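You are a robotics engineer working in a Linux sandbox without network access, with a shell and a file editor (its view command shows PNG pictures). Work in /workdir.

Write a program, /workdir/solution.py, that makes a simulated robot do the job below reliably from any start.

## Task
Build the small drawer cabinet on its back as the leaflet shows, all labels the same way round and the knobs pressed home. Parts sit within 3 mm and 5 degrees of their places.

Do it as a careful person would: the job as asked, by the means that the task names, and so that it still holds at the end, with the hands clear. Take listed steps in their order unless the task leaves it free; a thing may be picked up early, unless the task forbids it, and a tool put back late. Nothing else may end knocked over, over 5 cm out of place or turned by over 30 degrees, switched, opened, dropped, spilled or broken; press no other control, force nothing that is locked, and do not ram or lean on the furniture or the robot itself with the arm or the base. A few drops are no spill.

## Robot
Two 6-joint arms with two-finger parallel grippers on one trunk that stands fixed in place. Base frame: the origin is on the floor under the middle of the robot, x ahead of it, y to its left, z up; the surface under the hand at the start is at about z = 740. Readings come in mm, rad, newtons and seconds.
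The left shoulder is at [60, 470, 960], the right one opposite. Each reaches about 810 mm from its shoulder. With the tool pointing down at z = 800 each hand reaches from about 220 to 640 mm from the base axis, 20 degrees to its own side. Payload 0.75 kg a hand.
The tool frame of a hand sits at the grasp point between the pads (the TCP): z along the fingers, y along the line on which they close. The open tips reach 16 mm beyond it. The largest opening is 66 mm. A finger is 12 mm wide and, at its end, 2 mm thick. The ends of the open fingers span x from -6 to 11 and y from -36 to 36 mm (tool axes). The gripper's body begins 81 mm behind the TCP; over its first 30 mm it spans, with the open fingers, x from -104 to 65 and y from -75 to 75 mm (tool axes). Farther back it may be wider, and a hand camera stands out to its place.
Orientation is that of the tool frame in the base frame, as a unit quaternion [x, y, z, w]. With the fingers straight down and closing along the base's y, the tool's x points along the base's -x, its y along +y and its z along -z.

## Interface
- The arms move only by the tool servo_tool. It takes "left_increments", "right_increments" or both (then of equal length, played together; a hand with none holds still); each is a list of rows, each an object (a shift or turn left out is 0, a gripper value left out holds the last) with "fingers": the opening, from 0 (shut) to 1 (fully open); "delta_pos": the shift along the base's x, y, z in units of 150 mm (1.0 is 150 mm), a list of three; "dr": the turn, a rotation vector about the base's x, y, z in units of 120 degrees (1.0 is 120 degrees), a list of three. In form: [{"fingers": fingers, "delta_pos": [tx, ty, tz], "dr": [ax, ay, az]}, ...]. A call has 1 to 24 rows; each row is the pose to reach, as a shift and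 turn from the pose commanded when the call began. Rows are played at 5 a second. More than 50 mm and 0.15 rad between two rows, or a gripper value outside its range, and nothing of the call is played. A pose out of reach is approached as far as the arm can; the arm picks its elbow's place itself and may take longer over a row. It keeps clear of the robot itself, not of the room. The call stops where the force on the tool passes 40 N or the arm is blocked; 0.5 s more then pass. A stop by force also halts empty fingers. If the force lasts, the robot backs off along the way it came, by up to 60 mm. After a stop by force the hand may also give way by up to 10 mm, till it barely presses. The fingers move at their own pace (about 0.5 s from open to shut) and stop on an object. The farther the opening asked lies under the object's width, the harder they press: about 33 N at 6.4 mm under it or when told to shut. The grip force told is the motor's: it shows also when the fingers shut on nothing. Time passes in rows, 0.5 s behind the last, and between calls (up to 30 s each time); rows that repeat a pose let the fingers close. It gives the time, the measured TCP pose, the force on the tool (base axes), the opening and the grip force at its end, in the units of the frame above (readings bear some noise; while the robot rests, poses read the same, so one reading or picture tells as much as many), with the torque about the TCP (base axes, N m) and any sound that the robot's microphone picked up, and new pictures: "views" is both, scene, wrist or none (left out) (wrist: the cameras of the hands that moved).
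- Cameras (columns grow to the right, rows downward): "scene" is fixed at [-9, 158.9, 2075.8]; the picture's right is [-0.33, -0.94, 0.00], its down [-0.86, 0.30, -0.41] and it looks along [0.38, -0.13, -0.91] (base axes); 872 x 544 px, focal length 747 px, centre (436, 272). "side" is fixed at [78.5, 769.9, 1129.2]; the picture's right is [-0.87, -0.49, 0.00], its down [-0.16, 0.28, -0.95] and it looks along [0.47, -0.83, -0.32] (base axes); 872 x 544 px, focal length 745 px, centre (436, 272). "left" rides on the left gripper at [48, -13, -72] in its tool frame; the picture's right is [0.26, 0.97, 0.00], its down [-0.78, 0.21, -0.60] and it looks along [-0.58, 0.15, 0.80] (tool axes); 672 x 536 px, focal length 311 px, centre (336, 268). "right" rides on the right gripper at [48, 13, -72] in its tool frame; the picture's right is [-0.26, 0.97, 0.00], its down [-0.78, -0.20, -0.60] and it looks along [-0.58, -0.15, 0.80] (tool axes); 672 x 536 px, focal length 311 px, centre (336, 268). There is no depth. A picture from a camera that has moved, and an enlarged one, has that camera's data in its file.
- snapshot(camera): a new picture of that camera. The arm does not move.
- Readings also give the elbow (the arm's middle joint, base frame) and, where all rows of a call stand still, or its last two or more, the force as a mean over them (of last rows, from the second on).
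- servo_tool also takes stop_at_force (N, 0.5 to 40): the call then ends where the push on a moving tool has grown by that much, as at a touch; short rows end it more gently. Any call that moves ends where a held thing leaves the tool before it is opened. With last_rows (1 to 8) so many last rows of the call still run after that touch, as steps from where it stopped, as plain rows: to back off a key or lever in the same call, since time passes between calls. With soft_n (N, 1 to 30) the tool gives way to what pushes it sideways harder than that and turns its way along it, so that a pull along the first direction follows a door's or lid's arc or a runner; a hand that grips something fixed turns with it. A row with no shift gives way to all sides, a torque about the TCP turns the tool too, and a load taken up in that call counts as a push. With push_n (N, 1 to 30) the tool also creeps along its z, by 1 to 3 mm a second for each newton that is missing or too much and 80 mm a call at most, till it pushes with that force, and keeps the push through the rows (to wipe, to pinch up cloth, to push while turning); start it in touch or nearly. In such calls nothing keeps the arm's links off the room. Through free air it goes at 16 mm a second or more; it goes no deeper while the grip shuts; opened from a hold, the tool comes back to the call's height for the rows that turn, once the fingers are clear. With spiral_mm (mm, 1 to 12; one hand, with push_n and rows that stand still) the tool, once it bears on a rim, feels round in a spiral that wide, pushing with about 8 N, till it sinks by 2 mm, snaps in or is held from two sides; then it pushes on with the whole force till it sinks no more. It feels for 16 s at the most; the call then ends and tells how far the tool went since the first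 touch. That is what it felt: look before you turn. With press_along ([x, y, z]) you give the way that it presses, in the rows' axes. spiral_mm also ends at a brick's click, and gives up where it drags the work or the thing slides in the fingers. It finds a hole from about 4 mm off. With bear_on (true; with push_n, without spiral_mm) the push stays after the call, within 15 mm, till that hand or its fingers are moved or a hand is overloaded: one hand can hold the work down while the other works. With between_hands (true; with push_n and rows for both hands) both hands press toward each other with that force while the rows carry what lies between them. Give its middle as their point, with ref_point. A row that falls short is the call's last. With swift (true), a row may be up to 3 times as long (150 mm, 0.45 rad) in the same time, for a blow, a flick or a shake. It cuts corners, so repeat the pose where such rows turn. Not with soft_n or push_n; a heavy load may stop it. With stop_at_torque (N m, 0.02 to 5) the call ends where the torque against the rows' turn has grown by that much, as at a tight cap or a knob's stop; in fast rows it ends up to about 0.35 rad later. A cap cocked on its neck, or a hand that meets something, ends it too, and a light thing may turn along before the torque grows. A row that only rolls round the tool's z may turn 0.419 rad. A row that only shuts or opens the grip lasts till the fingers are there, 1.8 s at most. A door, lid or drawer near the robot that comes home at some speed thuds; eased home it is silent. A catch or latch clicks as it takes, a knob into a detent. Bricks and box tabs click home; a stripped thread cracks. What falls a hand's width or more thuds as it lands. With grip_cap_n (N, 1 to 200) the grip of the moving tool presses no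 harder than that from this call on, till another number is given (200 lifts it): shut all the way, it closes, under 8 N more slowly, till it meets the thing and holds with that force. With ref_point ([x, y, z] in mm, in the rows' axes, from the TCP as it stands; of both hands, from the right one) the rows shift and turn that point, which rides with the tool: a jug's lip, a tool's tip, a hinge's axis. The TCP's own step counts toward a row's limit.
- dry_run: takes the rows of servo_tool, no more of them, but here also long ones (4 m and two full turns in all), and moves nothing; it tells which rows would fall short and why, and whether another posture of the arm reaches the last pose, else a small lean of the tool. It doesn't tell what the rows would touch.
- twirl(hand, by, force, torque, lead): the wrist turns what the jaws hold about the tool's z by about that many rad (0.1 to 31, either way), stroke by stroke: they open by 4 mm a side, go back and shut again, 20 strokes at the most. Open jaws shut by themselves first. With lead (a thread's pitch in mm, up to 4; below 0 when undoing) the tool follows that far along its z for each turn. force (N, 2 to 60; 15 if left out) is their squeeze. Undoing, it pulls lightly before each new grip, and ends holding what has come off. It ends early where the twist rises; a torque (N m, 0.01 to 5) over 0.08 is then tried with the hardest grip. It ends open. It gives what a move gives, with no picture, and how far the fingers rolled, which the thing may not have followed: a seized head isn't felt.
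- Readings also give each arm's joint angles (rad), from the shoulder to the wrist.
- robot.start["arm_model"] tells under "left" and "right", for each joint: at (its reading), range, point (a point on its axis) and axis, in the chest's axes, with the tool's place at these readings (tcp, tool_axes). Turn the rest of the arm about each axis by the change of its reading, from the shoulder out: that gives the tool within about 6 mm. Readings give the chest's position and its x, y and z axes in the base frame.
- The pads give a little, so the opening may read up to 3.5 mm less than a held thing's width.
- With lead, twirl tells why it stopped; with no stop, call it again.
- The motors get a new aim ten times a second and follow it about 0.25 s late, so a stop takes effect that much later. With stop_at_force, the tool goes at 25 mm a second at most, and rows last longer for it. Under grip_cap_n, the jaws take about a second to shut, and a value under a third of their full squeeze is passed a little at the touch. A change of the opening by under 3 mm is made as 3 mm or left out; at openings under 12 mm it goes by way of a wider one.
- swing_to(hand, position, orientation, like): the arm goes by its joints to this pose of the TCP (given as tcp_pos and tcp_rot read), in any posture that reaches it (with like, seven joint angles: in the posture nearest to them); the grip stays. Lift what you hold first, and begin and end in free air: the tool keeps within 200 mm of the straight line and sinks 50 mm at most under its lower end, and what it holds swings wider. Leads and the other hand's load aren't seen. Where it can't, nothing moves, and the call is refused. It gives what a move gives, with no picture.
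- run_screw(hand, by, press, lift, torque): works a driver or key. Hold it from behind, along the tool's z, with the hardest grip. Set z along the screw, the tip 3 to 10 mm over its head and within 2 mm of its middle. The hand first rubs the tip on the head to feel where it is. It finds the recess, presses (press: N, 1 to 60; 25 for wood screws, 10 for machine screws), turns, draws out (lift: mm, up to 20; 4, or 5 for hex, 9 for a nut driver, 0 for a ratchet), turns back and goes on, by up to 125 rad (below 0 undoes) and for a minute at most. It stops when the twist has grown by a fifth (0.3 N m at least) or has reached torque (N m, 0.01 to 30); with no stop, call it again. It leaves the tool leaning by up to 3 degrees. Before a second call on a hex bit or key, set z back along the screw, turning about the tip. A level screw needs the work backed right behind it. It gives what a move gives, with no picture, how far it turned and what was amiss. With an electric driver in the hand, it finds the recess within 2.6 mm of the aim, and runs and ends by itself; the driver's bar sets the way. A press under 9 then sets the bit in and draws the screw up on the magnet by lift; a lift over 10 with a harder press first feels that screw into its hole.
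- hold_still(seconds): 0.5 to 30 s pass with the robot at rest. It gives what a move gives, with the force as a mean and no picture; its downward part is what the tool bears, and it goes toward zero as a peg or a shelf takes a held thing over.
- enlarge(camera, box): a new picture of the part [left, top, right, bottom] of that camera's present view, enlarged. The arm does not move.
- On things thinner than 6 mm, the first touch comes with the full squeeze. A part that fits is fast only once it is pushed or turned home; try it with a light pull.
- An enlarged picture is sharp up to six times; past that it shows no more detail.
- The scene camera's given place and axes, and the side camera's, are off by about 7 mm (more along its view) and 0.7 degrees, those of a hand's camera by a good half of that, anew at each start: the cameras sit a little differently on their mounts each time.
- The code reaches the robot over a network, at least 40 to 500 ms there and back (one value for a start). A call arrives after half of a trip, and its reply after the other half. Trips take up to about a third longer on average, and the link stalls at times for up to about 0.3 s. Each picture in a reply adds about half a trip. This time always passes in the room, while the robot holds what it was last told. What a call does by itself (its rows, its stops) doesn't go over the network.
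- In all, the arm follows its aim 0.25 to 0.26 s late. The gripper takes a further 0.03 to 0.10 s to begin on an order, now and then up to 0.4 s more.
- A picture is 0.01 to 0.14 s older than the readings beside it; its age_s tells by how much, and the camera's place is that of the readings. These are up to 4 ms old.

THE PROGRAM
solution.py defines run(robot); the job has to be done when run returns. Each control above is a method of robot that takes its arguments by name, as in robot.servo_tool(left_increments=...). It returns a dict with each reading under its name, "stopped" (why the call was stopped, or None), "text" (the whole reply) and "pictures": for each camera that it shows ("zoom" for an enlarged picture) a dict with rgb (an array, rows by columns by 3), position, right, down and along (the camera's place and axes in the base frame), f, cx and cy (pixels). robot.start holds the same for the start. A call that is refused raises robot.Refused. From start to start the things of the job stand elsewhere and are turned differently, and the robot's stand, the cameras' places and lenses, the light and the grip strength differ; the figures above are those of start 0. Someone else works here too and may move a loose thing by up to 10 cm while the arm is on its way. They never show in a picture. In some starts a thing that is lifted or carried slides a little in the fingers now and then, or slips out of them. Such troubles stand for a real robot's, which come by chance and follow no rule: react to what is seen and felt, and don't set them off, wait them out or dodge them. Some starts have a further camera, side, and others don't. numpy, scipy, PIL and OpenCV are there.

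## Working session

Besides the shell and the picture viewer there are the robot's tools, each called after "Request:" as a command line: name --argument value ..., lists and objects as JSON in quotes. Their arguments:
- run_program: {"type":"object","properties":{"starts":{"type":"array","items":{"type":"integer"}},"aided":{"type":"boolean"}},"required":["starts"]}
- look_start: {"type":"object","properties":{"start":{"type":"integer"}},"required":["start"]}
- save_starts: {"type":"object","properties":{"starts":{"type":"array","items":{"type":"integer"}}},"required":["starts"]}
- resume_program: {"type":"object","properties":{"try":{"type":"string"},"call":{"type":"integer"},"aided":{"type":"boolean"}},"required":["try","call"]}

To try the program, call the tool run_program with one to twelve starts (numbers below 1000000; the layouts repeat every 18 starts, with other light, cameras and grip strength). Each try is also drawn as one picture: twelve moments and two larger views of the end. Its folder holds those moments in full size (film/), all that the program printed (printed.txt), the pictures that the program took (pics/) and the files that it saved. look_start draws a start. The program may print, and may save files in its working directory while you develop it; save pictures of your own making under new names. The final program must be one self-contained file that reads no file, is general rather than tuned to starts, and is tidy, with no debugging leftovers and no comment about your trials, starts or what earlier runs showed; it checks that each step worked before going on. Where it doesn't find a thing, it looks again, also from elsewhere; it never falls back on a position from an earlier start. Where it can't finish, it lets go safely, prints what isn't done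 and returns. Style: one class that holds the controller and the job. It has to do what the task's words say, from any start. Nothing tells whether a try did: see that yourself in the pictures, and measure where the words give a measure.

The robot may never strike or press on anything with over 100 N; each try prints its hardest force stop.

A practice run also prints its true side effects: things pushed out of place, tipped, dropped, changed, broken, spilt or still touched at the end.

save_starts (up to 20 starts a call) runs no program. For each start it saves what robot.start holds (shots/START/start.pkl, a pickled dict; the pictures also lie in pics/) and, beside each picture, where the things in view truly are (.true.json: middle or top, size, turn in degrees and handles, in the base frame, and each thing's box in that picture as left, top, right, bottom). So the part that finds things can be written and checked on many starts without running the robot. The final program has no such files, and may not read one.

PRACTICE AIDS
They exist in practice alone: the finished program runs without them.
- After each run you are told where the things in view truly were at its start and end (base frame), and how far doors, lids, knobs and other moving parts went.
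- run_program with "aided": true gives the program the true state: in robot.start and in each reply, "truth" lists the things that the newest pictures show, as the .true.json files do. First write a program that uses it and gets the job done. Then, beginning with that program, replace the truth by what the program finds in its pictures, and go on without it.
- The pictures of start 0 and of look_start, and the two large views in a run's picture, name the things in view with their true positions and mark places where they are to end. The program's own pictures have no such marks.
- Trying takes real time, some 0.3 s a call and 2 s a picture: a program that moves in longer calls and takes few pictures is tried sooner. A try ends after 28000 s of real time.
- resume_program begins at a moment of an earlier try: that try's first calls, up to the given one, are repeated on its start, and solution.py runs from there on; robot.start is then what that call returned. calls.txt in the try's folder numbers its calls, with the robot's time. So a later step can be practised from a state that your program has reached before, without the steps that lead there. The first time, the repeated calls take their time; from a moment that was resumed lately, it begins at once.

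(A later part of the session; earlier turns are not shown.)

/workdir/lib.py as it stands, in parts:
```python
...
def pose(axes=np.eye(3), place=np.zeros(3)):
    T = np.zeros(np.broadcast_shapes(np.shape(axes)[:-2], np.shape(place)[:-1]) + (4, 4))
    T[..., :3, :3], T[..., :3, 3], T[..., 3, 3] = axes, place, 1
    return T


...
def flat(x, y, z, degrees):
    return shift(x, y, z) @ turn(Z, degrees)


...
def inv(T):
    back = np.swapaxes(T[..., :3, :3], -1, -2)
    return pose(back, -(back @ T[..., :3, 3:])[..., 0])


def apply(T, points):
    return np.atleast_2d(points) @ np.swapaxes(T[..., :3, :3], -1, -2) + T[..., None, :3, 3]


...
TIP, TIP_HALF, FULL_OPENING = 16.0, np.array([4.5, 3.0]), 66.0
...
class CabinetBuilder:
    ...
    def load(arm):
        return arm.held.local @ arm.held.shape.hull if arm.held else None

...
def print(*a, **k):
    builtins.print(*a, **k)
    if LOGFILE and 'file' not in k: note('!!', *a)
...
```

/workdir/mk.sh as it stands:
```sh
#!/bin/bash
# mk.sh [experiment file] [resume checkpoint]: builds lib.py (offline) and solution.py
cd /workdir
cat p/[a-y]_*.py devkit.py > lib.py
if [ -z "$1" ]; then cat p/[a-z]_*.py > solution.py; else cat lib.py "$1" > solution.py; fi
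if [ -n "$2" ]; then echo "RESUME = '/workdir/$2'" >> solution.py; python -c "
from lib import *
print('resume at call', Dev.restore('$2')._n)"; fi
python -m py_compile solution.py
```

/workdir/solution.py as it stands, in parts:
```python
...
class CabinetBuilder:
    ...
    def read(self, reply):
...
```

```bash
cd /workdir && cut -c1-180 runs/065_start37/log.txt; python - <<'EOF'
from lib import *
log=pickle.load(open('/workdir/runs/065_start37/log.pkl','rb'))
for e in log:
    T=e.get('r',{}).get('truth'); m=e.get('m')
    if not T or not m: continue
    b=next((t for t in T if 'board' in t['name']),None)
    if not b: continue
    B=inv(flat(*b['centre'][:2],752,b['yaw'])); r=e['r']; n=m['arm']
    tool=pose(Rotation.from_quat(r[n+'_tcp_rot']).as_matrix(), r[n+'_tcp_pos'])
    if r[n+'_opening']<5: print(e['n'],n,apply(B@tool,TIP*Z)[0].round(1),r[n+'_contact_force'],[(apply(B,np.array(t['centre']))[0][0].round(1),t['tilt']) for t in T if 'side' in t['name']])
print([(t['name'],apply(B,np.array(t['centre']))[0].round(1),t['tilt']) for t in T])
EOF
ls runs/065_start37/pics | tail -12
```

```text
[787 t=1826] CK check
[796 t=1840]   press from [98.7  0.  99.9] to [ 95.5  -0.  100. ]
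[802 t=1851]   pressing [439. -71. 858.] right lean 0.0 board [ 0.2 -0.6  1.5  0.1 -0.1 -0. ]
[805 t=1858] CK check
[815 t=1877]   press from [ 98.1   0.  100. ] to [ 90.5  -0.  100. ]
[819 t=1888]   pressing [436. -70. 857.] right lean 0.0 board [ 0.4 -0.2 -0.4  0.1  0.1  0.1]
[822 t=1894] CK check
[833 t=1917]   press from [ 98.2   0.  100. ] to [ 85.5  -0.  100. ]
[839 t=1930]   pressing [436. -69. 857.] right lean 0.0 board [ 0.   0.4 -0.5  0.2  0.1  0.1]
[842 t=1936] CK check
[853 t=1957]   misplaced 0.7 0.81 435 [ 0.7 -0.3 -0.2 -0.2 -0.3  0. ]
[853 t=1957]   misplaced 1.9 0.97 560 [-0.1 -0.7  0.1  0.6 -0.1  0.1]
[853 t=1957]   misplaced 0.8 0.95 391 [-0.3  0.  -0.1 -0.   0.4  0.1]
[853 t=1957]   misplaced 0.3 0.99 394 [-0.1 -0.2  0.  -0.1  0.1 -0.1]
[853 t=1957]   misplaced 0.7 0.96 217 [-0.6  0.   0.1  0.  -0.1  0. ]
[853 t=1957]   misplaced 2.3 0.95 441 [ 0.2 -1.9 -0.   0.2  0.  -0. ]
[853 t=1957]   misplaced 0.5 0.97 363 [-0.4  0.1 -0.1  0.   0.   0.1]
[853 t=1957]   misplaced 1.0 0.92 364 [-1.5  0.5  0.   0.1  0.4  0.1]
[853 t=1957]   misplaced 0.9 0.97 377 [-0.6 -0.1  0.4  0.1  0.6  0.1]
[853 t=1957]   misplaced 2.5 0.94 689 [ 0.3  0.2  1.9  0.2 -0.3 -0.1]
[853 t=1957]   misplaced 1.8 0.91 380 [-1.   0.2  0.7 -0.2  1.   0.4]
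[853 t=1957]   misplaced 1.0 0.97 360 [-1.7  0.4  0.   0.2  0.6 -0. ]
!! done 17 of 17; calls 855 cpu 11
799 right [100.1   1.6 118.9] [-8.9, -10.6, -1.4] [(np.float64(97.7), 2), (np.float64(-96.7), 1)]
800 right [103.7   0.2  97.2] [1.9, 1.6, 2.5] [(np.float64(97.7), 2), (np.float64(-96.7), 1)]
801 right [102.9  -0.5  95.5] [6.0, 6.0, -3.3] [(np.float64(97.7), 2), (np.float64(-96.7), 1)]
802 right [103.    0.7  98.5] [10.9, 11.3, 0.6] [(np.float64(97.7), 2), (np.float64(-96.7), 1)]
803 right [101.8   0.6  87.1] [-2.7, -3.5, 5.9] [(np.float64(97.7), 2), (np.float64(-96.7), 1)]
804 right [100.7   1.5  98.4] [-0.3, 0.0, -3.6] [(np.float64(96.7), 2), (np.float64(-96.7), 1)]
805 right [ 98.8   2.2 127.9] [1.5, 0.4, -4.6] [(np.float64(96.7), 2), (np.float64(-96.7), 1)]
818 right [ 97.8  -0.4 122.4] [-4.7, -5.1, 0.0] [(np.float64(96.7), 2), (np.float64(-96.7), 1)]
819 right [99.   1.3 97.4] [0.8, 0.9, 1.9] [(np.float64(96.7), 2), (np.float64(-96.7), 1)]
820 right [97.9  1.4 86.9] [2.4, 2.8, 7.5] [(np.float64(97.7), 2), (np.float64(-96.7), 1)]
821 right [97.5  2.  98.7] [4.4, 2.9, -3.4] [(np.float64(97.7), 2), (np.float64(-96.7), 1)]
822 right [ 97.1   1.6 127.8] [-0.1, -0.4, -4.7] [(np.float64(97.7), 2), (np.float64(-96.7), 1)]
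836 right [ 98.1   1.1 122.4] [-8.9, -8.7, -1.9] [(np.float64(97.7), 2), (np.float64(-96.7), 1)]
837 right [98.9  2.5 96.2] [3.0, 2.1, 2.5] [(np.float64(97.7), 2), (np.float64(-96.7), 1)]
838 right [98.2  1.9 96.1] [10.5, 11.7, -0.6] [(np.float64(97.7), 2), (np.float64(-96.7), 1)]
839 right [98.5  1.6 95.8] [-6.2, -6.4, 0.5] [(np.float64(97.7), 2), (np.float64(-96.7), 1)]
840 right [99.9  0.3 87. ] [-2.7, -3.8, 5.0] [(np.float64(97.7), 2), (np.float64(-96.7), 1)]
841 right [101.1   1.1 100.2] [4.3, 4.4, -2.9] [(np.float64(97.7), 2), (np.float64(-96.7), 1)]
842 right [100.6   0.7 129.5] [0.3, 0.7, -4.5] [(np.float64(97.7), 2), (np.float64(-96.7), 1)]
[('grooved back board', array([ 0., -0., -6.]), 0), ('housed side panel', array([97.7,  0.6, 40. ]), 2), ('housed side panel', array([-96.7,  -0.5,  40. ]), 1), ('slotted panel', array([ 0.7, 27.6, 44. ]), 1), ('short upright', array([-0.2, 27.5, 44. ]), 0), ('plain panel', array([ 0.4, 81.6, 44. ]), 1), ('plain panel', array([  0.1, -26.5,  44. ]), 0), ('plain panel', array([  0.3, -80.4,  44. ]), 0), ('red drawer box', array([-47.6,  56. ,  44. ]), 0), ('yellow drawer box', array([46.4, 54.9, 44. ]), 0), ('green drawer box', array([-46.1,   1.2,  44. ]), 0), ('blue drawer box', array([46.7,  0.9, 44. ]), 0), ('wide drawer box', array([  0.3, -53.9,  44. ]), 0), ('wooden knob', array([  0.3, -53.9,  94. ]), 0), ('wooden knob', array([-46.1,   1.2,  94. ]), 0), ('wooden knob', array([46.7,  0.9, 94. ]), 0)]
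910_right.json
910_right.png
911_zoom.json
911_zoom.png
914_right.json
914_right.png
915_zoom.json
915_zoom.png
917_right.json
917_right.png
918_zoom.json
918_zoom.png
```

```bash
cd /workdir && cat p/e_find.py
```

```text
    # ------------------------------------------------------------------------ calibration

    def search_board(self, view):
        """Poses at which the board may lie in this view, best first."""
        pairs = [((x, s * 92, 12), (x, s * 107, 12)) for x in range(-80, 81, 16) for s in (-1, 1)]
        for y, s in zip(*grid(range(-80, 81, 20), (-1, 1))):
            pairs += [((s * 106, y, 12), (s * 119, y, 12)), ((s * 84, y, 12), (s * GROOVE_X, y, 12))]
        pairs, images = np.array(pairs, float), [self.brightness(view, 2.5)]
        x, y, angle = grid(range(250, 680, 8), range(-280, 220, 8), range(0, 180, 6))
        found = self.peaks(lambda poses: self.contrast([view], images, poses, pairs),
                           flat(x, y, TABLE, angle), freedom(6, 0.04, 8), 4)
        return [T for T, _ in found]

    @staticmethod
    def weights(information):
        spread = 0.25 * np.linalg.inv(information) + np.diag(freedom(0.3, 0.0012) ** 2)
        return np.linalg.inv(np.linalg.cholesky(spread))

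    def sight_fingertips(self, arm, views):
        """Measures the camera's pose against the open fingers, the only things that stay dark in all views."""
        view = self.node(arm.mount, lens=arm.lens, rgb=views[0].rgb, screens=NO_BOXES,
                         smooth=np.percentile([v.smooth for v in views], 80, axis=0).astype(np.float32))
        tips = self.node(np.eye(4), shape=FINGERTIPS)
        information = self.fit([view], [tips], [(view, freedom(4, 0.008, 8))], WIDE)
        if tips.match > 0.6:
            arm.tips_sighting = Record(seen=view.local, weights=self.weights(information))
            if self.solve_calibration() is None:
                arm.tips_sighting = None

    def sight_board(self, arm, view, guesses):
        """Measures the camera's pose against the board, as one more fact for the calibration."""
        kept, camera = self.board.local, view.local
        self.best_fit([view], self.board, [(T, freedom(12, 0.04), WIDE) for T in guesses], 0.85)
        information = self.fit([view], [self.board], [(view, freedom(8, 0.03))], FINE)
        T, seen = self.board.local, inv(self.board.local) @ view.local
        self.board.local, view.local = kept, camera
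        if self.board.match < 0.65 or self.board.shown < 150:
            return False
        if not self.sightings:
            self.board.local = flat(*at(T)[:2], TABLE, heading(T[:3, 0]))
        elif T[:3, 0] @ kept[:3, 0] < 0:
            seen = turn(Z, 180) @ seen
        self.sightings.append(Record(arm=arm, told=view.told, seen=seen, weights=self.weights(information)))
        if self.solve_calibration() is None:
            self.sightings.pop()
            return False
        return True

    def solve_calibration(self):
        """Finds each arm's joint offsets, camera mount and base, and the board, from all sightings."""
        sigma = np.tile(np.r_[OFFSET_SPREAD, freedom(2.5, 0.005, 5), freedom(2, 0.004, 3, 0.006)], 2)
        board = self.board.local

        def unpack(x, arm):
            offsets, mount, base = (x[3:] * sigma).reshape(2, 3, 6)[int(arm is self.right)]
            about = pose(place=arm.shoulder)
            return offsets, arm.told_mount @ twist(mount), about @ twist(base) @ inv(about)

        def misfit(x):
            out = [x[3:]]
            for arm in self.arms:
                own = [s for s in self.sightings if s.arm is arm]
                if own:
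                    offsets, mount, base = unpack(x, arm)
                    cameras = base @ self.forward(arm, np.array([s.told for s in own]) + offsets) @ mount
                    seen = board @ flat(x[0], x[1], 0, x[2]) @ np.array([s.seen for s in own])
                    out += [s.weights @ e for s, e in zip(own, untwist(inv(seen) @ cameras))]
                    if arm.tips_sighting:
                        out.append(arm.tips_sighting.weights @ untwist(inv(arm.tips_sighting.seen) @ mount))
            return np.concatenate(out)

        x = least_squares(misfit, np.zeros(39), max_nfev=30).x
        if abs(misfit(x)).max() > 6:
            return None
        self.board.local = board @ flat(x[0], x[1], 0, x[2])
        for arm in self.arms:
            told, aim = arm.q - arm.offsets, arm.aim - arm.offsets
            arm.offsets, arm.mount, arm.base = unpack(x, arm)
            arm.q, arm.aim = told + arm.offsets, aim + arm.offsets
            arm.tool.local = self.tool_at(arm, arm.q)
        return misfit(x)

    def calibrate(self):
        """The arms are degrees off their readings: each looks at the board from many postures."""
        self.board = self.board or self.add_thing("board", BOARD, flat(450, -40, TABLE, 0))
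        self.sightings, self.album = [], []
        self.solve_calibration()
        for arm in self.arms:
            self.park(self.other(arm))
            tried, seen = [], 0
            while seen < 8 and len(tried) < 16:
                points = apply(self.board.local @ shift(z=1), BOARD.points[::8])
                if tried:
                    def cost(qs, cameras):
                        return -3 * norm((qs[:, None] - np.array(tried)) * (2, 1.5, 1, 1, 1, 0.5)).min(1)
                    view = self.look(arm, points, elevations=(45, 60, 75, 88), distances=(220, 270, 330),
                                     cost=cost, share=0.6)
                else:
                    view = self.look(arm, points, elevations=(65, 75), distances=(330,), share=0.6)
                tried.append(arm.q)
                if view and (seen and self.sight_board(arm, view, [self.board.local])
                             or self.sight_board(arm, view, self.search_board(view))):
                    seen += 1
                    self.album.append(view)
            if seen < 5:
                raise Setback(f"the {arm.name} camera does not find the board")
            self.sight_fingertips(arm, [view for view in self.album if view.arm is arm])
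        for view in self.album:
            q = view.told + view.arm.offsets
            view.local = self.tool_at(view.arm, q) @ view.arm.mount
            view.screens[:len(view.screens) // 2] = grown(np.delete(self.arm_boxes(view.arm, q, FULL_OPENING), -4, 0), 1.0)
        for arm in self.arms:
            self.learn_table_colour(arm, [view for view in self.album if view.arm is arm])
        return True

    # ------------------------------------------------------------------------ finding things

    def look_round(self, arm, spots, views, extent=(90, 90, 50)):
        """Adds views of these patches of the table, each from a place not used yet."""
        self.park(self.other(arm))
        for x, y in spots:
            centre = np.array([x, y, self.floor(np.array([(x, y, 0)]))[0] + extent[2]])

            def cost(qs, cameras):
                near = sum(np.maximum(1 - norm(at(cameras) - at(view.local)) / 130, 0) for view in views)
                ways = (at(cameras) - centre) / norm(at(cameras) - centre)[:, None]
                return 0.3 * abs(qs - arm.q).sum(1) + 3 * near - 2 * ways[:, 2]
            patch = centre + np.transpose(grid((-1, 0, 1), (-1, 0, 1), 0)) * extent
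            view = self.look(arm, patch, elevations=(50, 62, 75, 88), distances=(260, 310), cost=cost, share=0.65)
            views += [view] if view else []
        return views

    def find_rack(self, views):
        """Finds the rack by the bright top edges of its panels, and tells the panels apart by their marks."""
        pairs = [((x, y, 98), (x, y + s * 11, 98)) for x, y, s in zip(*grid(range(-80, 81, 20), RACK_SLOTS, (-1, 1)))]
        pairs += [((s * 83, y, 98), (s * 103, y, 98)) for y in RACK_SLOTS for s in (-1, 1)] * 2
        pairs, images = np.array(pairs, float), [self.brightness(view, 2.0) for view in views]
        x, y, angle = grid(range(330, 620, 12), range(80, 420, 5), range(-40, 41, 4))
        found = self.peaks(lambda poses: self.contrast(views, images, poses, pairs),
                           flat(x, y, TABLE, angle), freedom(4, 0.03, 4, 0.001), 3)
        images, wanted = [self.brightness(view, 0.3) for view in views], [SIDE] * 2 + [PLAIN] * 3 + [SLOTTED, UPRIGHT]
        for T, _ in found:
            rack = self.node(T)
            slots = [self.node(shift(y=y, z=RACK_FLOOR), rack, shape=PLAIN) for y in RACK_SLOTS]
            self.fit(views, slots, [(rack, freedom(8, 0.02, 3, 0.005))] + [(v, freedom(1, 0.003)) for v in views[1:]])
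            table = []
            for slot in slots:
                options = {}
                for shape, angle in (PLAIN, 0), (SLOTTED, 0), (UPRIGHT, 0), (SIDE, 0), (SIDE, 180):
                    panel = self.node(self.world(slot) @ turn(Z, angle), shape=shape)
                    self.fit(views, [panel], [(panel, np.array([3, 0.7, 0.7, 0.01, 0.002, 0.005]))],
                             hiding=self.things + [s for s in slots if s is not slot])
                    panel.score = 2 * panel.match + self.contrast(views, images, panel.local[None], shape.marks)[0]
                    options.setdefault(shape.kind, []).append(panel)
                table.append([max(options[shape.kind], key=lambda p: p.score) for shape in wanted])
            rows, columns = linear_sum_assignment([[-panel.score for panel in row] for row in table])
            panels = [table[r][c] for r, c in zip(rows, columns)]
            if min(panel.match for panel in panels) > 0.6:
                self.rack = self.add_thing("rack", RACK, rack.local)
                for panel in panels:
                    self.add_thing(panel.shape.kind, panel.shape, panel.local)
                return True
        return False

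    def learn_table_colour(self, arm, views):
        """Round the board, the table is the least red of what the camera sees."""
        around = apply(self.board.local, BOARD.points[:200] * (1.12, 1.12, 0))
        hues = np.concatenate([self.lookup(view, self.hues(view), np.eye(4)[None], around)[0]
                               [~hidden(at(view.local), around, view.screens)] for view in views])
        hues = hues[np.isfinite(hues).all(1) & hues.any(1)]
        arm.table_hue = np.median(hues[hues[:, 0] < np.percentile(hues[:, 0], 15) + 0.1], 0)

    @staticmethod
    def rim_pairs(half_x, half_y, inset, outset):
        """Pairs of points just inside and outside the edges of a level rectangle."""
        pairs = []
        for (along, a), (across, b) in ((X, half_x), (Y, half_y)), ((Y, half_y), (X, half_x)):
            for k, s in zip(*grid(np.linspace(-a, a, 4 * int(a ** 0.35) + 3)[1::2], (-1, 1))):
                pairs.append((k * along + s * max(b - inset, 0) * across, k * along + s * (b + outset) * across))
        return np.array(pairs)

    def try_drawer(self, shape, T, views, paint, table, others):
        """Fits a drawer to the views from this pose on, and scores how well its edges and colours agree."""
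        trial = self.node(T, shape=shape, score=0.0)
        self.fit(views, [trial], [(trial, freedom(4, 0.04))], hiding=others)
        hits = shown = 0
        for view, painted, bare in zip(views, paint, table):
            own = self.node(trial.local, shape=shape)
            self.fit([view], [own], [(own, freedom(1.5, 0.005))], FINE, others)
            hits, shown = hits + own.match * own.shown, shown + own.shown
            for points, image in (shape.painted, 2 * painted - 1), (shape.bare, -painted - bare):
                seen = ~hidden(at(view.local), apply(own.local, points), own.local @ shape.solid)
                trial.score += 2 * np.nansum(self.lookup(view, image, own.local[None], points)[0, seen])
        trial.match, trial.shown, trial.score = hits / max(shown, 1), shown, trial.score + hits - 0.55 * shown
        return trial

    def drawer_tops(self, size, height):
        """Where a face of this size may be on top of a drawer this high: ranges of z, x and y, and how it may be tilted."""
        x0, x1, y0, y1 = LOOSE_AREA
        regions = [(TABLE + height + np.array([0, TRAY_TOP]), np.arange(x0, x1, 5.0), np.arange(y0, y1, 5.0), np.eye(4)[None])]
        if len(self.done) >= len(CARCASS):
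            way, lean = grid(range(0, 360, 45), (20, 40, 60) if min(size) > 3 else ())
            x, y = at(self.board.local)[:2, None] + np.arange(-140, 141, 5.0)
            regions.append((TABLE + CARCASS_TOP + np.linspace(0, height, 9), x, y,
                            np.concatenate([np.eye(4)[None], turn(Z, way) @ turn(Y, lean) @ turn(Z, -way)])))
        return regions

    def off_leaflet(self, points):
        """Which points lie neither on the leaflet, which shows drawers too, nor behind it."""
        leaflet = self.named("leaflet")
        behind, aside, _ = apply(inv(leaflet.local if leaflet else shift(1000)), points).T
        return (behind < -15) | (abs(aside) > 260)

    def find_drawer(self, shape, colour, views):
        """Finds the face of the coloured front that is on top, then the way of lying that agrees best."""
        a, others, found = shape.size[0] / 2, self.things, []
        paint, table = (self.tinted(views, name, self.loose("drawer", "rack")) for name in (colour, "table"))
        taken = np.concatenate([ROBOT_BODY] + [self.world(t) @ t.shape.hull for t in others if t.shape.kind == "drawer"])
        for size, height, faces in [((a, 23.5), 88, [shift(z=88)]),
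                                    ((a, 3), 47, [shift(0, s * 23.5, 85) @ turn(X, -90 * s) for s in (-1, 1)]),
                                    ((3, 23.5), 2 * a, [shift(s * a, 0, 85) @ turn(Y, 90 * s) for s in (-1, 1)])]:
            faces, pairs = [face @ turn(Z, angle) for face in faces for angle in (0, 180)], self.rim_pairs(*size, 5, 9)
            for zs, xs, ys, tilts in self.drawer_tops(size, height):
                z, x, y = grid(zs, xs, ys)
                votes = self.share(views, paint, np.c_[x, y, z]) * self.off_leaflet(np.c_[x, y, z])
                best = np.argsort(-cv2.blur(votes.reshape(-1, len(ys)), (5, 5)), None)[:max(800 // len(tilts), 80)]
                poses = shift(x, y, z)[best, None, None] @ tilts[:, None] @ turn(Z, np.arange(0, 180, 10))
                peaks = self.peaks(lambda some: self.contrast(views, paint, some, pairs), poses.reshape(-1, 4, 4),
                                   freedom(7, 0.06, 4), 3)
                found += [(score, T, faces) for T, score in peaks
                          if gap(T @ shift(z=-3) @ SPECK[None], taken)[0] > 0 and self.off_leaflet(at(T))[0]]
        top = max((score for score, _, _ in found), default=0)
        trials = [(self.try_drawer(shape, T @ inv(face), views, paint, table, others), face, faces)
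                  for score, T, faces in sorted(found, key=lambda f: -f[0])[:5] for face in faces if score >= 0.55 * top]
        if not trials:
            return None
        best, face, faces = max(trials, key=lambda t: t[0].score)
        best, second, *_ = sorted((self.try_drawer(shape, best.local @ face @ inv(f), views, paint, table, others)
                                   for f in faces), key=lambda t: -t.score)
        best.lead = best.score - second.score
        return best

    def find_tray(self, views):
        images = self.tinted(views, "tray", self.things, 2.0)
        pairs = self.rim_pairs(150, 125, 8, 10) + TRAY_TOP * Z
        x, y, angle = grid(range(360, 620, 10), range(-440, -200, 10), range(-15, 16, 5))
        (T, _), = self.peaks(lambda poses: self.contrast(views, images, poses, pairs), flat(x, y, TABLE, angle),
                             freedom(6, 0.03, 0.01, 1e-5), 1)
        tray = self.node(T, shape=TRAY)
        self.fit(views, [tray], [(tray, freedom(5, 0.02, 0.5, 0.001))])
        return tray

    def find_leaflet(self, views):
        images = self.tinted(views, "paper", self.things, 2.0)
        pairs = [((0, y, 8), (0, y, -10)) for y in range(-200, 201, 25)]
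        pairs += [((0, s * 202, z), (0, s * 222, z)) for z in range(10, 200, 20) for s in (-1, 1)]
        pairs = apply(turn(Y, 30), np.reshape(pairs, (-1, 3)))
        x, y, angle = grid(range(520, 800, 8), range(-160, 200, 10), range(-24, 25, 4))
        (T, _), = self.peaks(lambda poses: self.contrast(views, images, poses, pairs.reshape(-1, 2, 3)),
                             flat(x, y, TABLE, angle), freedom(6, 0.03, 0.01, 1e-5), 1)
        leaflet = self.node(T @ turn(Y, 30), shape=LEAFLET)
        self.fit(views, [leaflet], [(leaflet, freedom(4, 0.01))])
        return leaflet

    def find_table_edge(self, views):
        """The x of the table's front edge."""
        xs, ys = np.arange(130.0, 400, 4), np.arange(-300.0, 300, 20)
        images = self.tinted(views, "table", self.things)
        shares = self.share(views, images, np.transpose(grid(xs, ys, TABLE))).reshape(len(xs), -1).mean(1)
        return xs[np.convolve(shares, np.repeat([1, -1], 5), "valid").argmax() + 5] - 2

    def floor(self, places):
        """The height of what a thing would rest on at these places."""
        heights = np.full(len(places), TABLE)
        for thing, top in (self.tray, TRAY_TOP), (self.board, CARCASS_TOP if self.done else BOARD_TOP):
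            if thing:
                heights[(abs(apply(inv(thing.local), places)[:, :2]) < thing.shape.size[:2] / 2).all(1)] = TABLE + top
        return heights

    def paleness(self, view, knob=None):
        """An image in which bare wood stands out from what it lies on; known things but this knob are veiled."""
        hues = self.hues(view) - view.arm.table_hue
        others = [t for t in self.things if t.shape is not TRAY and t is not knob]
        covers = [self.world(t, view) @ t.shape.hull for t in others]
        image = self.veiled(view, hues[..., 2] + 2 * np.minimum(hues[..., 0], 0.3), np.concatenate([view.screens] + covers))
        if len(self.done) < len(CARCASS + CELLS):
            return image
        on_fronts = np.isnan(self.veiled(view, hues[..., 0], self.board.local @ FRONTS))
        return np.where(on_fronts, self.tinted([view], "knob", [t for t in others if t.shape is KNOB])[0], image)

    def knob_likeness(self, view, image, centre):
        """A function that tells for poses near this place how well a knob's outline agrees with the image, or None."""
        across, eye = np.transpose(grid(np.arange(-21, 22, 1.2), np.arange(-21, 22, 1.2))), at(view.local)
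        across = across[norm(across) < 21]
        points = centre + across @ np.linalg.svd((centre - eye)[None])[2][1:]
        values = self.lookup(view, image, np.eye(4)[None], points)[0]
        shown = np.isfinite(values)
        if shown[norm(across) < 12].mean() < 0.9 or shown.mean() < 0.65:
            return None
        rays, values = points[shown] - eye, values[shown] - values[shown].mean()
        low, high, radius = KNOB_SLICES.T.astype(np.float32)[..., None, None]

        def likeness(poses):
            x, y, z = np.moveaxis(apply(inv(poses), eye), -1, 0).astype(np.float32)
            a, b, c = np.moveaxis(rays @ poses[:, :3, :3], -1, 0).astype(np.float32)
            level = a * a + b * b + 1e-3
            nearest = z - c * (x * a + y * b) / level
            beyond = np.maximum(np.maximum(low - nearest, nearest - high), 0)
            away = np.sqrt((x * b - y * a) ** 2 / level + beyond ** 2 * (level / (c * c + 1e-3)))
            mask = np.clip((radius - away)[4 * int(tilt(poses[0]) < 8):].max(0) / 1.2 + 0.5, 0, 1)
            return mask @ values / (norm(mask - mask.mean(1, keepdims=True)) * np.hypot(norm(values), 2.5) + 1e-6)
        return likeness

    def fit_knob(self, views, images, T):
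        """Slides and swivels a knob to fit the view that shows it best. Tells its pose, and its likeness in up to three."""
        standing, centre = tilt(T) < 8, apply(T, 16 * Z)[0]
        rest, ways, fits = shift(*-centre) @ T, np.array([at(view.local) - centre for view in views]), []
        x, y, angle = grid(range(-6, 7, 3), range(-6, 7, 3), [0] if standing else range(0, 360, 30))
        for k in np.argsort(norm(ways) ** 4 / ways[:, 2] ** 3):
            likeness = len(fits) < 3 and self.knob_likeness(views[k], images[k], centre)
            if likeness:
                guesses = fits[0][0] @ shift(x, y)[angle == 0] if fits else shift(*centre) @ flat(x, y, 0, angle)
                fits.append(self.peaks(lambda poses: likeness(poses @ rest), guesses,
                                       freedom(2, 0 if standing else 0.2, 0, 0), 1 if standing or fits else 2, count=40)[0])
        if not fits:
            return T, 0.0
        return fits[0][0] @ rest, sum(score for _, score in fits) / (len(fits) + 0.1 * (len(views) > len(fits) == 1))

    def knob_rests(self, views, centre):
        """The ways in which a knob may rest near this place, flat or propped on an edge, likeliest first."""
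        tests = [test for test in (self.knob_likeness(view, self.paleness(view), centre) for view in views) if test]
        x, y, angle = grid(range(-9, 10, 3), range(-9, 10, 3), range(0, 360, 30))
        found = []
        for floor, rest in product(np.unique(self.floor(centre + CUBE * 6)) if tests else [], KNOB_RESTS):
            T, likeness = self.peaks(lambda poses: np.mean([test(poses @ rest) for test in tests], 0),
                                     flat(centre[0] + x, centre[1] + y, floor, angle), freedom(2, 0.2, 0, 0), 2, count=40)[0]
            found.append((likeness, T @ rest, floor))
        return [(T, floor) for _, T, floor in sorted(found, key=lambda f: -f[0])]

    def examine_knob(self, T):
        """Takes close-ups of where a knob seems to lie. Adds the knob, and tells so, if its outline is there."""
        centre, best = apply(T, 18 * Z)[0], Record(match=0.6, floor=None)
        views, close_ups = self.views_of(self.right, centre + (CUBE + 2 * Z) * (22, 22, 3), 3,
                                         elevations=(50, 65, 80), distances=(170, 210, 260))
        for T, floor in self.knob_rests(views, centre)[:5]:
            knob = self.node(T, shape=KNOB, floor=floor)
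            for view in close_ups:
                view.local = np.eye(4)
                self.fit([view], [knob], [(view, freedom(2.5, 0.003))], WIDE)
            self.fit(close_ups, [knob], [(knob, freedom(1, 0.12))] + [(v, freedom(1.5, 0.003)) for v in close_ups], NEAR * 2)
            best = knob if knob.match > best.match else best
            if best.match > 0.85:
                break
        if best.floor:
            x, y, _ = apply(best.local, 18 * Z)[0]
            rest = knob_resting(tilt(best.local)) if tilt(best.local) > 80 else KNOB_LYING
            self.add_thing("knob", KNOB, flat(x, y, best.floor, heading(best.local[:3, 2])) @ rest)
        return bool(best.floor)

    def find_standing_knobs(self, views):
        """Poses of the knobs that stand in the tray's holes, or loosely in the drawers'."""
        images = [self.paleness(view) for view in views]
        homes = [place.ways[0].home for place in self.unfilled(HOLES) if not self.unfilled(CELLS)]
        holes = list(apply(self.tray.local, TRAY_HOLES - 6 * Z)) + [at(self.board.local @ home) for home in homes]
        found = [self.fit_knob(views, images, shift(*hole)) for hole in holes]
        return [T for (T, likeness), hole in zip(found, holes)
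                if likeness > 0.5 and (hole[2] < TABLE + 50 or likeness > 0.7 and norm(at(T) - hole) < 2.5)]

    def find_lying_knobs(self, views):
        """Poses at which knobs seem to lie, likeliest first."""
        images = [self.paleness(view) for view in views]
        places = np.transpose(grid(np.arange(*LOOSE_AREA[:2], 4.0), np.arange(*LOOSE_AREA[2:], 4.0), 0))
        places[:, 2] = self.floor(places) + 8
        ways, votes, shown = apply(turn(Z, np.arange(0, 360, 45)), X)[:, 0], 0, 0
        for view, image in zip(views, images):
            values = self.lookup(view, image, pose(place=places), np.vstack([3 * ways[::2], 21 * ways]))
            rise = values[:, :4].min(1) - np.sort(np.nan_to_num(values[:, 4:], nan=0), 1)[:, -3]
            votes, shown = votes + np.clip(np.nan_to_num(rise), 0, 0.6), shown + np.isfinite(rise)
        votes, found = votes / (shown + 0.7), []
        while len(found) < 8 and votes.max() > 0.15:
            place = places[votes.argmax()]
            found.append(self.fit_knob(views, images, shift(*place - 8 * Z) @ KNOB_LYING))
            votes[norm(places[:, :2] - place[:2]) < 28] = 0
        return [T for T, likeness in sorted(found, key=lambda f: -f[1]) if likeness > 0.55]
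```

```bash
cd /workdir && ./mk.sh && awk 'length>120' solution.py | wc -l; awk 'length>130' solution.py | wc -l; python -m pyflakes solution.py 2>&1 | head; python -m pycodestyle --version 2>&1 | head -1; grep -n "print(" solution.py | cut -c1-150
```

```text
52
3
python3.13: No module named pyflakes
python3.13: No module named pycodestyle
1791:            print(f"In pressing, {setback}.")
1868:                    print(f"The {colour} drawer is not to be found.")
2215:                print(f"The {thing.name} does not seem to sit in its place.")
2265:                print(f"Setback: {setback}.")
2279:            print(f"Stopped: {setback}.")
2280:            print("Not mounted:", ", ".join(place.name for place in self.unfilled(CARCASS + CELLS + HOLES)) or "nothing")
2286:                print(f"In clearing the hands, {setback}.")
```

```bash
cd /workdir && for f in p/*.py; do awk -v f=$f 'length>120{print f":"NR": "$0}' $f; done; python - <<'EOF'
import ast,re
src=open('/workdir/solution.py').read(); tree=ast.parse(src)
names=[n.name for n in ast.walk(tree) if isinstance(n,(ast.FunctionDef,ast.ClassDef))]
names+=[t.id for n in tree.body if isinstance(n,ast.Assign) for tt in n.targets for t in ast.walk(tt) if isinstance(t,ast.Name)]
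print('unused',[n for n in set(names) if len(re.findall(r'\b'+n+r'\b',src))<2])
attrs={n.attr for n in ast.walk(tree) if isinstance(n,ast.Attribute) and isinstance(n.ctx,ast.Store)}|{k.arg for n in ast.walk(tree) if isinstance(n,ast.Call) and getattr(n.func,'id','')=='Record' for k in n.keywords if k.arg}
loads={n.attr for n in ast.walk(tree) if isinstance(n,ast.Attribute) and isinstance(n.ctx,ast.Load)}
print('attrs never read',attrs-loads)
for f in ast.walk(tree):
    if isinstance(f,ast.FunctionDef):
        st={n.id for n in ast.walk(f) if isinstance(n,ast.Name) and isinstance(n.ctx,ast.Store)}|{a.arg for a in f.args.args}
        ld={n.id for n in ast.walk(f) if isinstance(n,ast.Name) and isinstance(n.ctx,ast.Load)}
        if st-ld-{'_'}: print(f.name,st-ld-{'_'})
EOF
```

```text
p/b_kit.py:11: KNOB_PROFILE = np.array([(0, 3.4), (0.7, 3.95), (5.99, 3.95), (6, 6.45), (11.4, 5.1), (15.2, 9), (21.4, 9), (23.1, 8), (24, 5.1)])
p/b_kit.py:138: FRONT = make_shape("label and hole", (1, 1, 1), outline(-22, 22, -20.2, -11.2, 88.35, 0) + ring(4.27, 88, -1, 40), step=1.0)
p/b_kit.py:196: PINCH, APPROACH, RETREAT = 12.0, 55.0, 40.0  # how far beyond the TCP the fingers pinch, and how far back a grip begins and ends
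p/b_kit.py:200:     """Tool poses that close across a part's y from above and lean along its length: as they take it, and as they hold it.
p/b_kit.py:247:     return [reframed(pinches((15 - a, 0, a - 15), range(-60, 61, 10), 82, 47, 64), np.eye(4), shift(z=88) @ turn(Y, 180)),
p/b_kit.py:296:     return Record(name=shape.kind, shape=shape, grips=pinches(xs, range(-45, 46, 5), (64, 74), 6, 20, 40), ways=ways, costs=0.0)
p/b_kit.py:315:                          [shift(x, y, BOARD_TOP)], steps, signs=((1, -1), (-1, -1)), costs=(0.5 * (x > 0), 0.5 * (x < 0)))
p/c_arm.py:193:             shifts, turns = (at(poses) - at(origin)) / 150, unspin(poses[:, :3, :3] @ origin[:3, :3].T) / np.radians(120)
p/c_arm.py:277:         if not other.held and gap(self.arm_boxes(arm, qs, load=self.load(arm)), self.arm_boxes(other, other.q)).min() < distance:
p/d_see.py:202:         values = np.array([self.lookup(view, image, poses, np.zeros((1, 3)))[:, 0] for view, image in zip(views, images)])
p/e_find.py:111:             view.screens[:len(view.screens) // 2] = grown(np.delete(self.arm_boxes(view.arm, q, FULL_OPENING), -4, 0), 1.0)
p/e_find.py:198:         """Where a face of this size may be on top of a drawer this high: ranges of z, x and y, and how it may be tilted."""
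p/e_find.py:200:         regions = [(TABLE + height + np.array([0, TRAY_TOP]), np.arange(x0, x1, 5.0), np.arange(y0, y1, 5.0), np.eye(4)[None])]
p/e_find.py:218:         taken = np.concatenate([ROBOT_BODY] + [self.world(t) @ t.shape.hull for t in others if t.shape.kind == "drawer"])
p/e_find.py:234:                   for score, T, faces in sorted(found, key=lambda f: -f[0])[:5] for face in faces if score >= 0.55 * top]
p/e_find.py:285:         image = self.veiled(view, hues[..., 2] + 2 * np.minimum(hues[..., 0], 0.3), np.concatenate([view.screens] + covers))
p/e_find.py:315:         """Slides and swivels a knob to fit the view that shows it best. Tells its pose, and its likeness in up to three."""
p/e_find.py:324:                                        freedom(2, 0 if standing else 0.2, 0, 0), 1 if standing or fits else 2, count=40)[0])
p/e_find.py:336:                                      flat(centre[0] + x, centre[1] + y, floor, angle), freedom(2, 0.2, 0, 0), 2, count=40)[0]
p/e_find.py:350:             self.fit(close_ups, [knob], [(knob, freedom(1, 0.12))] + [(v, freedom(1.5, 0.003)) for v in close_ups], NEAR * 2)
p/f_hand.py:33:         ease = np.minimum(ease[usable], np.transpose([self.ease_along(arm, postures(ways, T)) for T in grips.holds[usable]]))
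p/f_hand.py:42:             hands = np.concatenate([self.arm_boxes(arm, qs[:, :-1], grips.width), self.arm_boxes(arm, qs[:, -2:], grips.opening)], 1)
p/f_hand.py:201:         """Close-ups from both hands' cameras, each placed against the drawer's label and hole, tell where the peg is."""
p/f_hand.py:205:         points = np.vstack([apply(self.world(knob), CUBE * (7, 7, 4) + 4 * Z), apply(self.world(front), FRONT.points[::12] + Z)])
p/f_hand.py:206:         _, close_ups = self.views_of(self.other(arm), points, 2, elevations=(25, 35, 45), distances=(150, 190, 240), share=0.6)
p/f_hand.py:265:         for stage, stride in (poses[1:2], 3), (poses[2:5], 2), (poses[5:-1], 0.5), (low[:1], 4), (low[1:], 0.5), (poses[-1:], 2):
p/f_hand.py:272:         """Puts the held part into its place. Each try is measured anew, and takes a way that suits the grip as it is."""
p/f_hand.py:282:             if thing.match < 0.5 or self.ease_along(arm, self.angles(arm, measured @ way.poses @ inv(thing.local))) < -0.12:
p/f_hand.py:305:         """Brings shut fingertips over this spot of the cabinet, as flat on as an arm can; a later attempt may take the other.
p/g_job.py:41:         for colour, shape, _, _ in sorted(DRAWERS, key=lambda row: ("blue", "red", "green", "yellow", "wide").index(row[0])):
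p/g_job.py:52:                 self.look_round(self.right, ([apply(trial.local, 44 * Z)[0, :2]] * 2 if trial else []) + list(spots), views)
p/g_job.py:109:         usable = level & (room > (22 if np.ptp(rims[0, :, 2]) > 80 else 10)) & (rims[..., 0].min(1) > self.table_edge + 5)
p/g_job.py:123:         costs = np.where(self.ease_along(self.right, self.angles(self.right, tools)).max(0) > 0.25, place.grips.cost, np.inf)
p/g_job.py:134:         options = [(arm, grips) for arm in self.arms for grips in families if self.access(arm, thing, grips)[0].max() > 0]
p/g_job.py:139:             ease, room = np.concatenate([self.access(self.right, thing, next_grips, some, self.loose("drawer"), self.site @ CABINET)
p/g_job.py:172:         way, height, side, lean, roll = grid(range(0, 360, 30), (5, 13.6), range(0, 360, 60), (0, 20, 40), range(0, 360, 90))
p/g_job.py:178:         now, soon, last = (gap(move[:, None] @ hull, others[len(self.room):], 15.0) for move in np.moveaxis(moves, 1, 0))
p/g_job.py:181:         usable = (ease > 0) & (soon > now - 0.5) & (last > now + 5) & (at(moves[:, 2] @ hull)[:, 0] > self.table_edge + 25)
p/g_job.py:203:         paths = edges[:, None] @ TIPPING @ on_tips(turn(Y, lean) @ turn(X, cant) @ turn(Z, roll) @ turn(X, 180))[:, None]
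p/g_job.py:236:             via = via @ flat(*self.random.normal(size=2) * min(attempt, 60), 0, self.random.normal() * min(attempt / 3, 25))
p/g_job.py:238:             if gap(way[:, None] @ BOARD.hull, self.fixtures()).min() >= needed and at(way)[:, 0].min() > self.table_edge + 55:
p/g_job.py:254:                     start = np.max([self.access(arm, t, place.grips, gone=gone)[0][some] for t in self.candidates(place)], 0)
p/g_job.py:257:                 merits.append((2 * np.minimum(ease, 0.6) + 3 * np.minimum(ease, 0.1) - place.grips.cost[some]).max((1, 2)))
p/g_job.py:261:         return next((site for site in sites[np.argsort(-merit)[:40]] if self.drag_way(site) is not None), self.board.local)
p/g_job.py:361:             plans = [plan for plan in map(self.plan_mounting, places[:1] if places[0].shape is KNOB else places) if plan]
p/g_job.py:363:             if places[0].shape.kind in ("drawer", "knob") and (plan is None or plan.ease < 0.2 and not self.moves[plan.thing.name]):
p/g_job.py:364:                 things = [t for place in places for t in self.candidates(place) if t.shape is not KNOB or tilt(t.local) > 8]
p/g_job.py:365:                 detour = next(filter(None, map(self.plan_laying, sorted(things, key=lambda t: self.moves[t.name]))), None)
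p/g_job.py:387:         self.fit(views, self.cabinet(), [(view, freedom(3, 0.008)) for view in views] + [(side, LEAN) for side in sides])
p/g_job.py:402:         """Gets a hand into free air. It may keep a part that it is to mount and still holds well; others it puts back."""
p/g_job.py:419:         """Frees the hands, and looks anew at whatever may have moved. After some setbacks a drawer or knob is gripped anew."""
p/g_job.py:462:             print("Not mounted:", ", ".join(place.name for place in self.unfilled(CARCASS + CELLS + HOLES)) or "nothing")
unused ['__init__', 'run']
attrs never read set()
cost {'cameras'}
```

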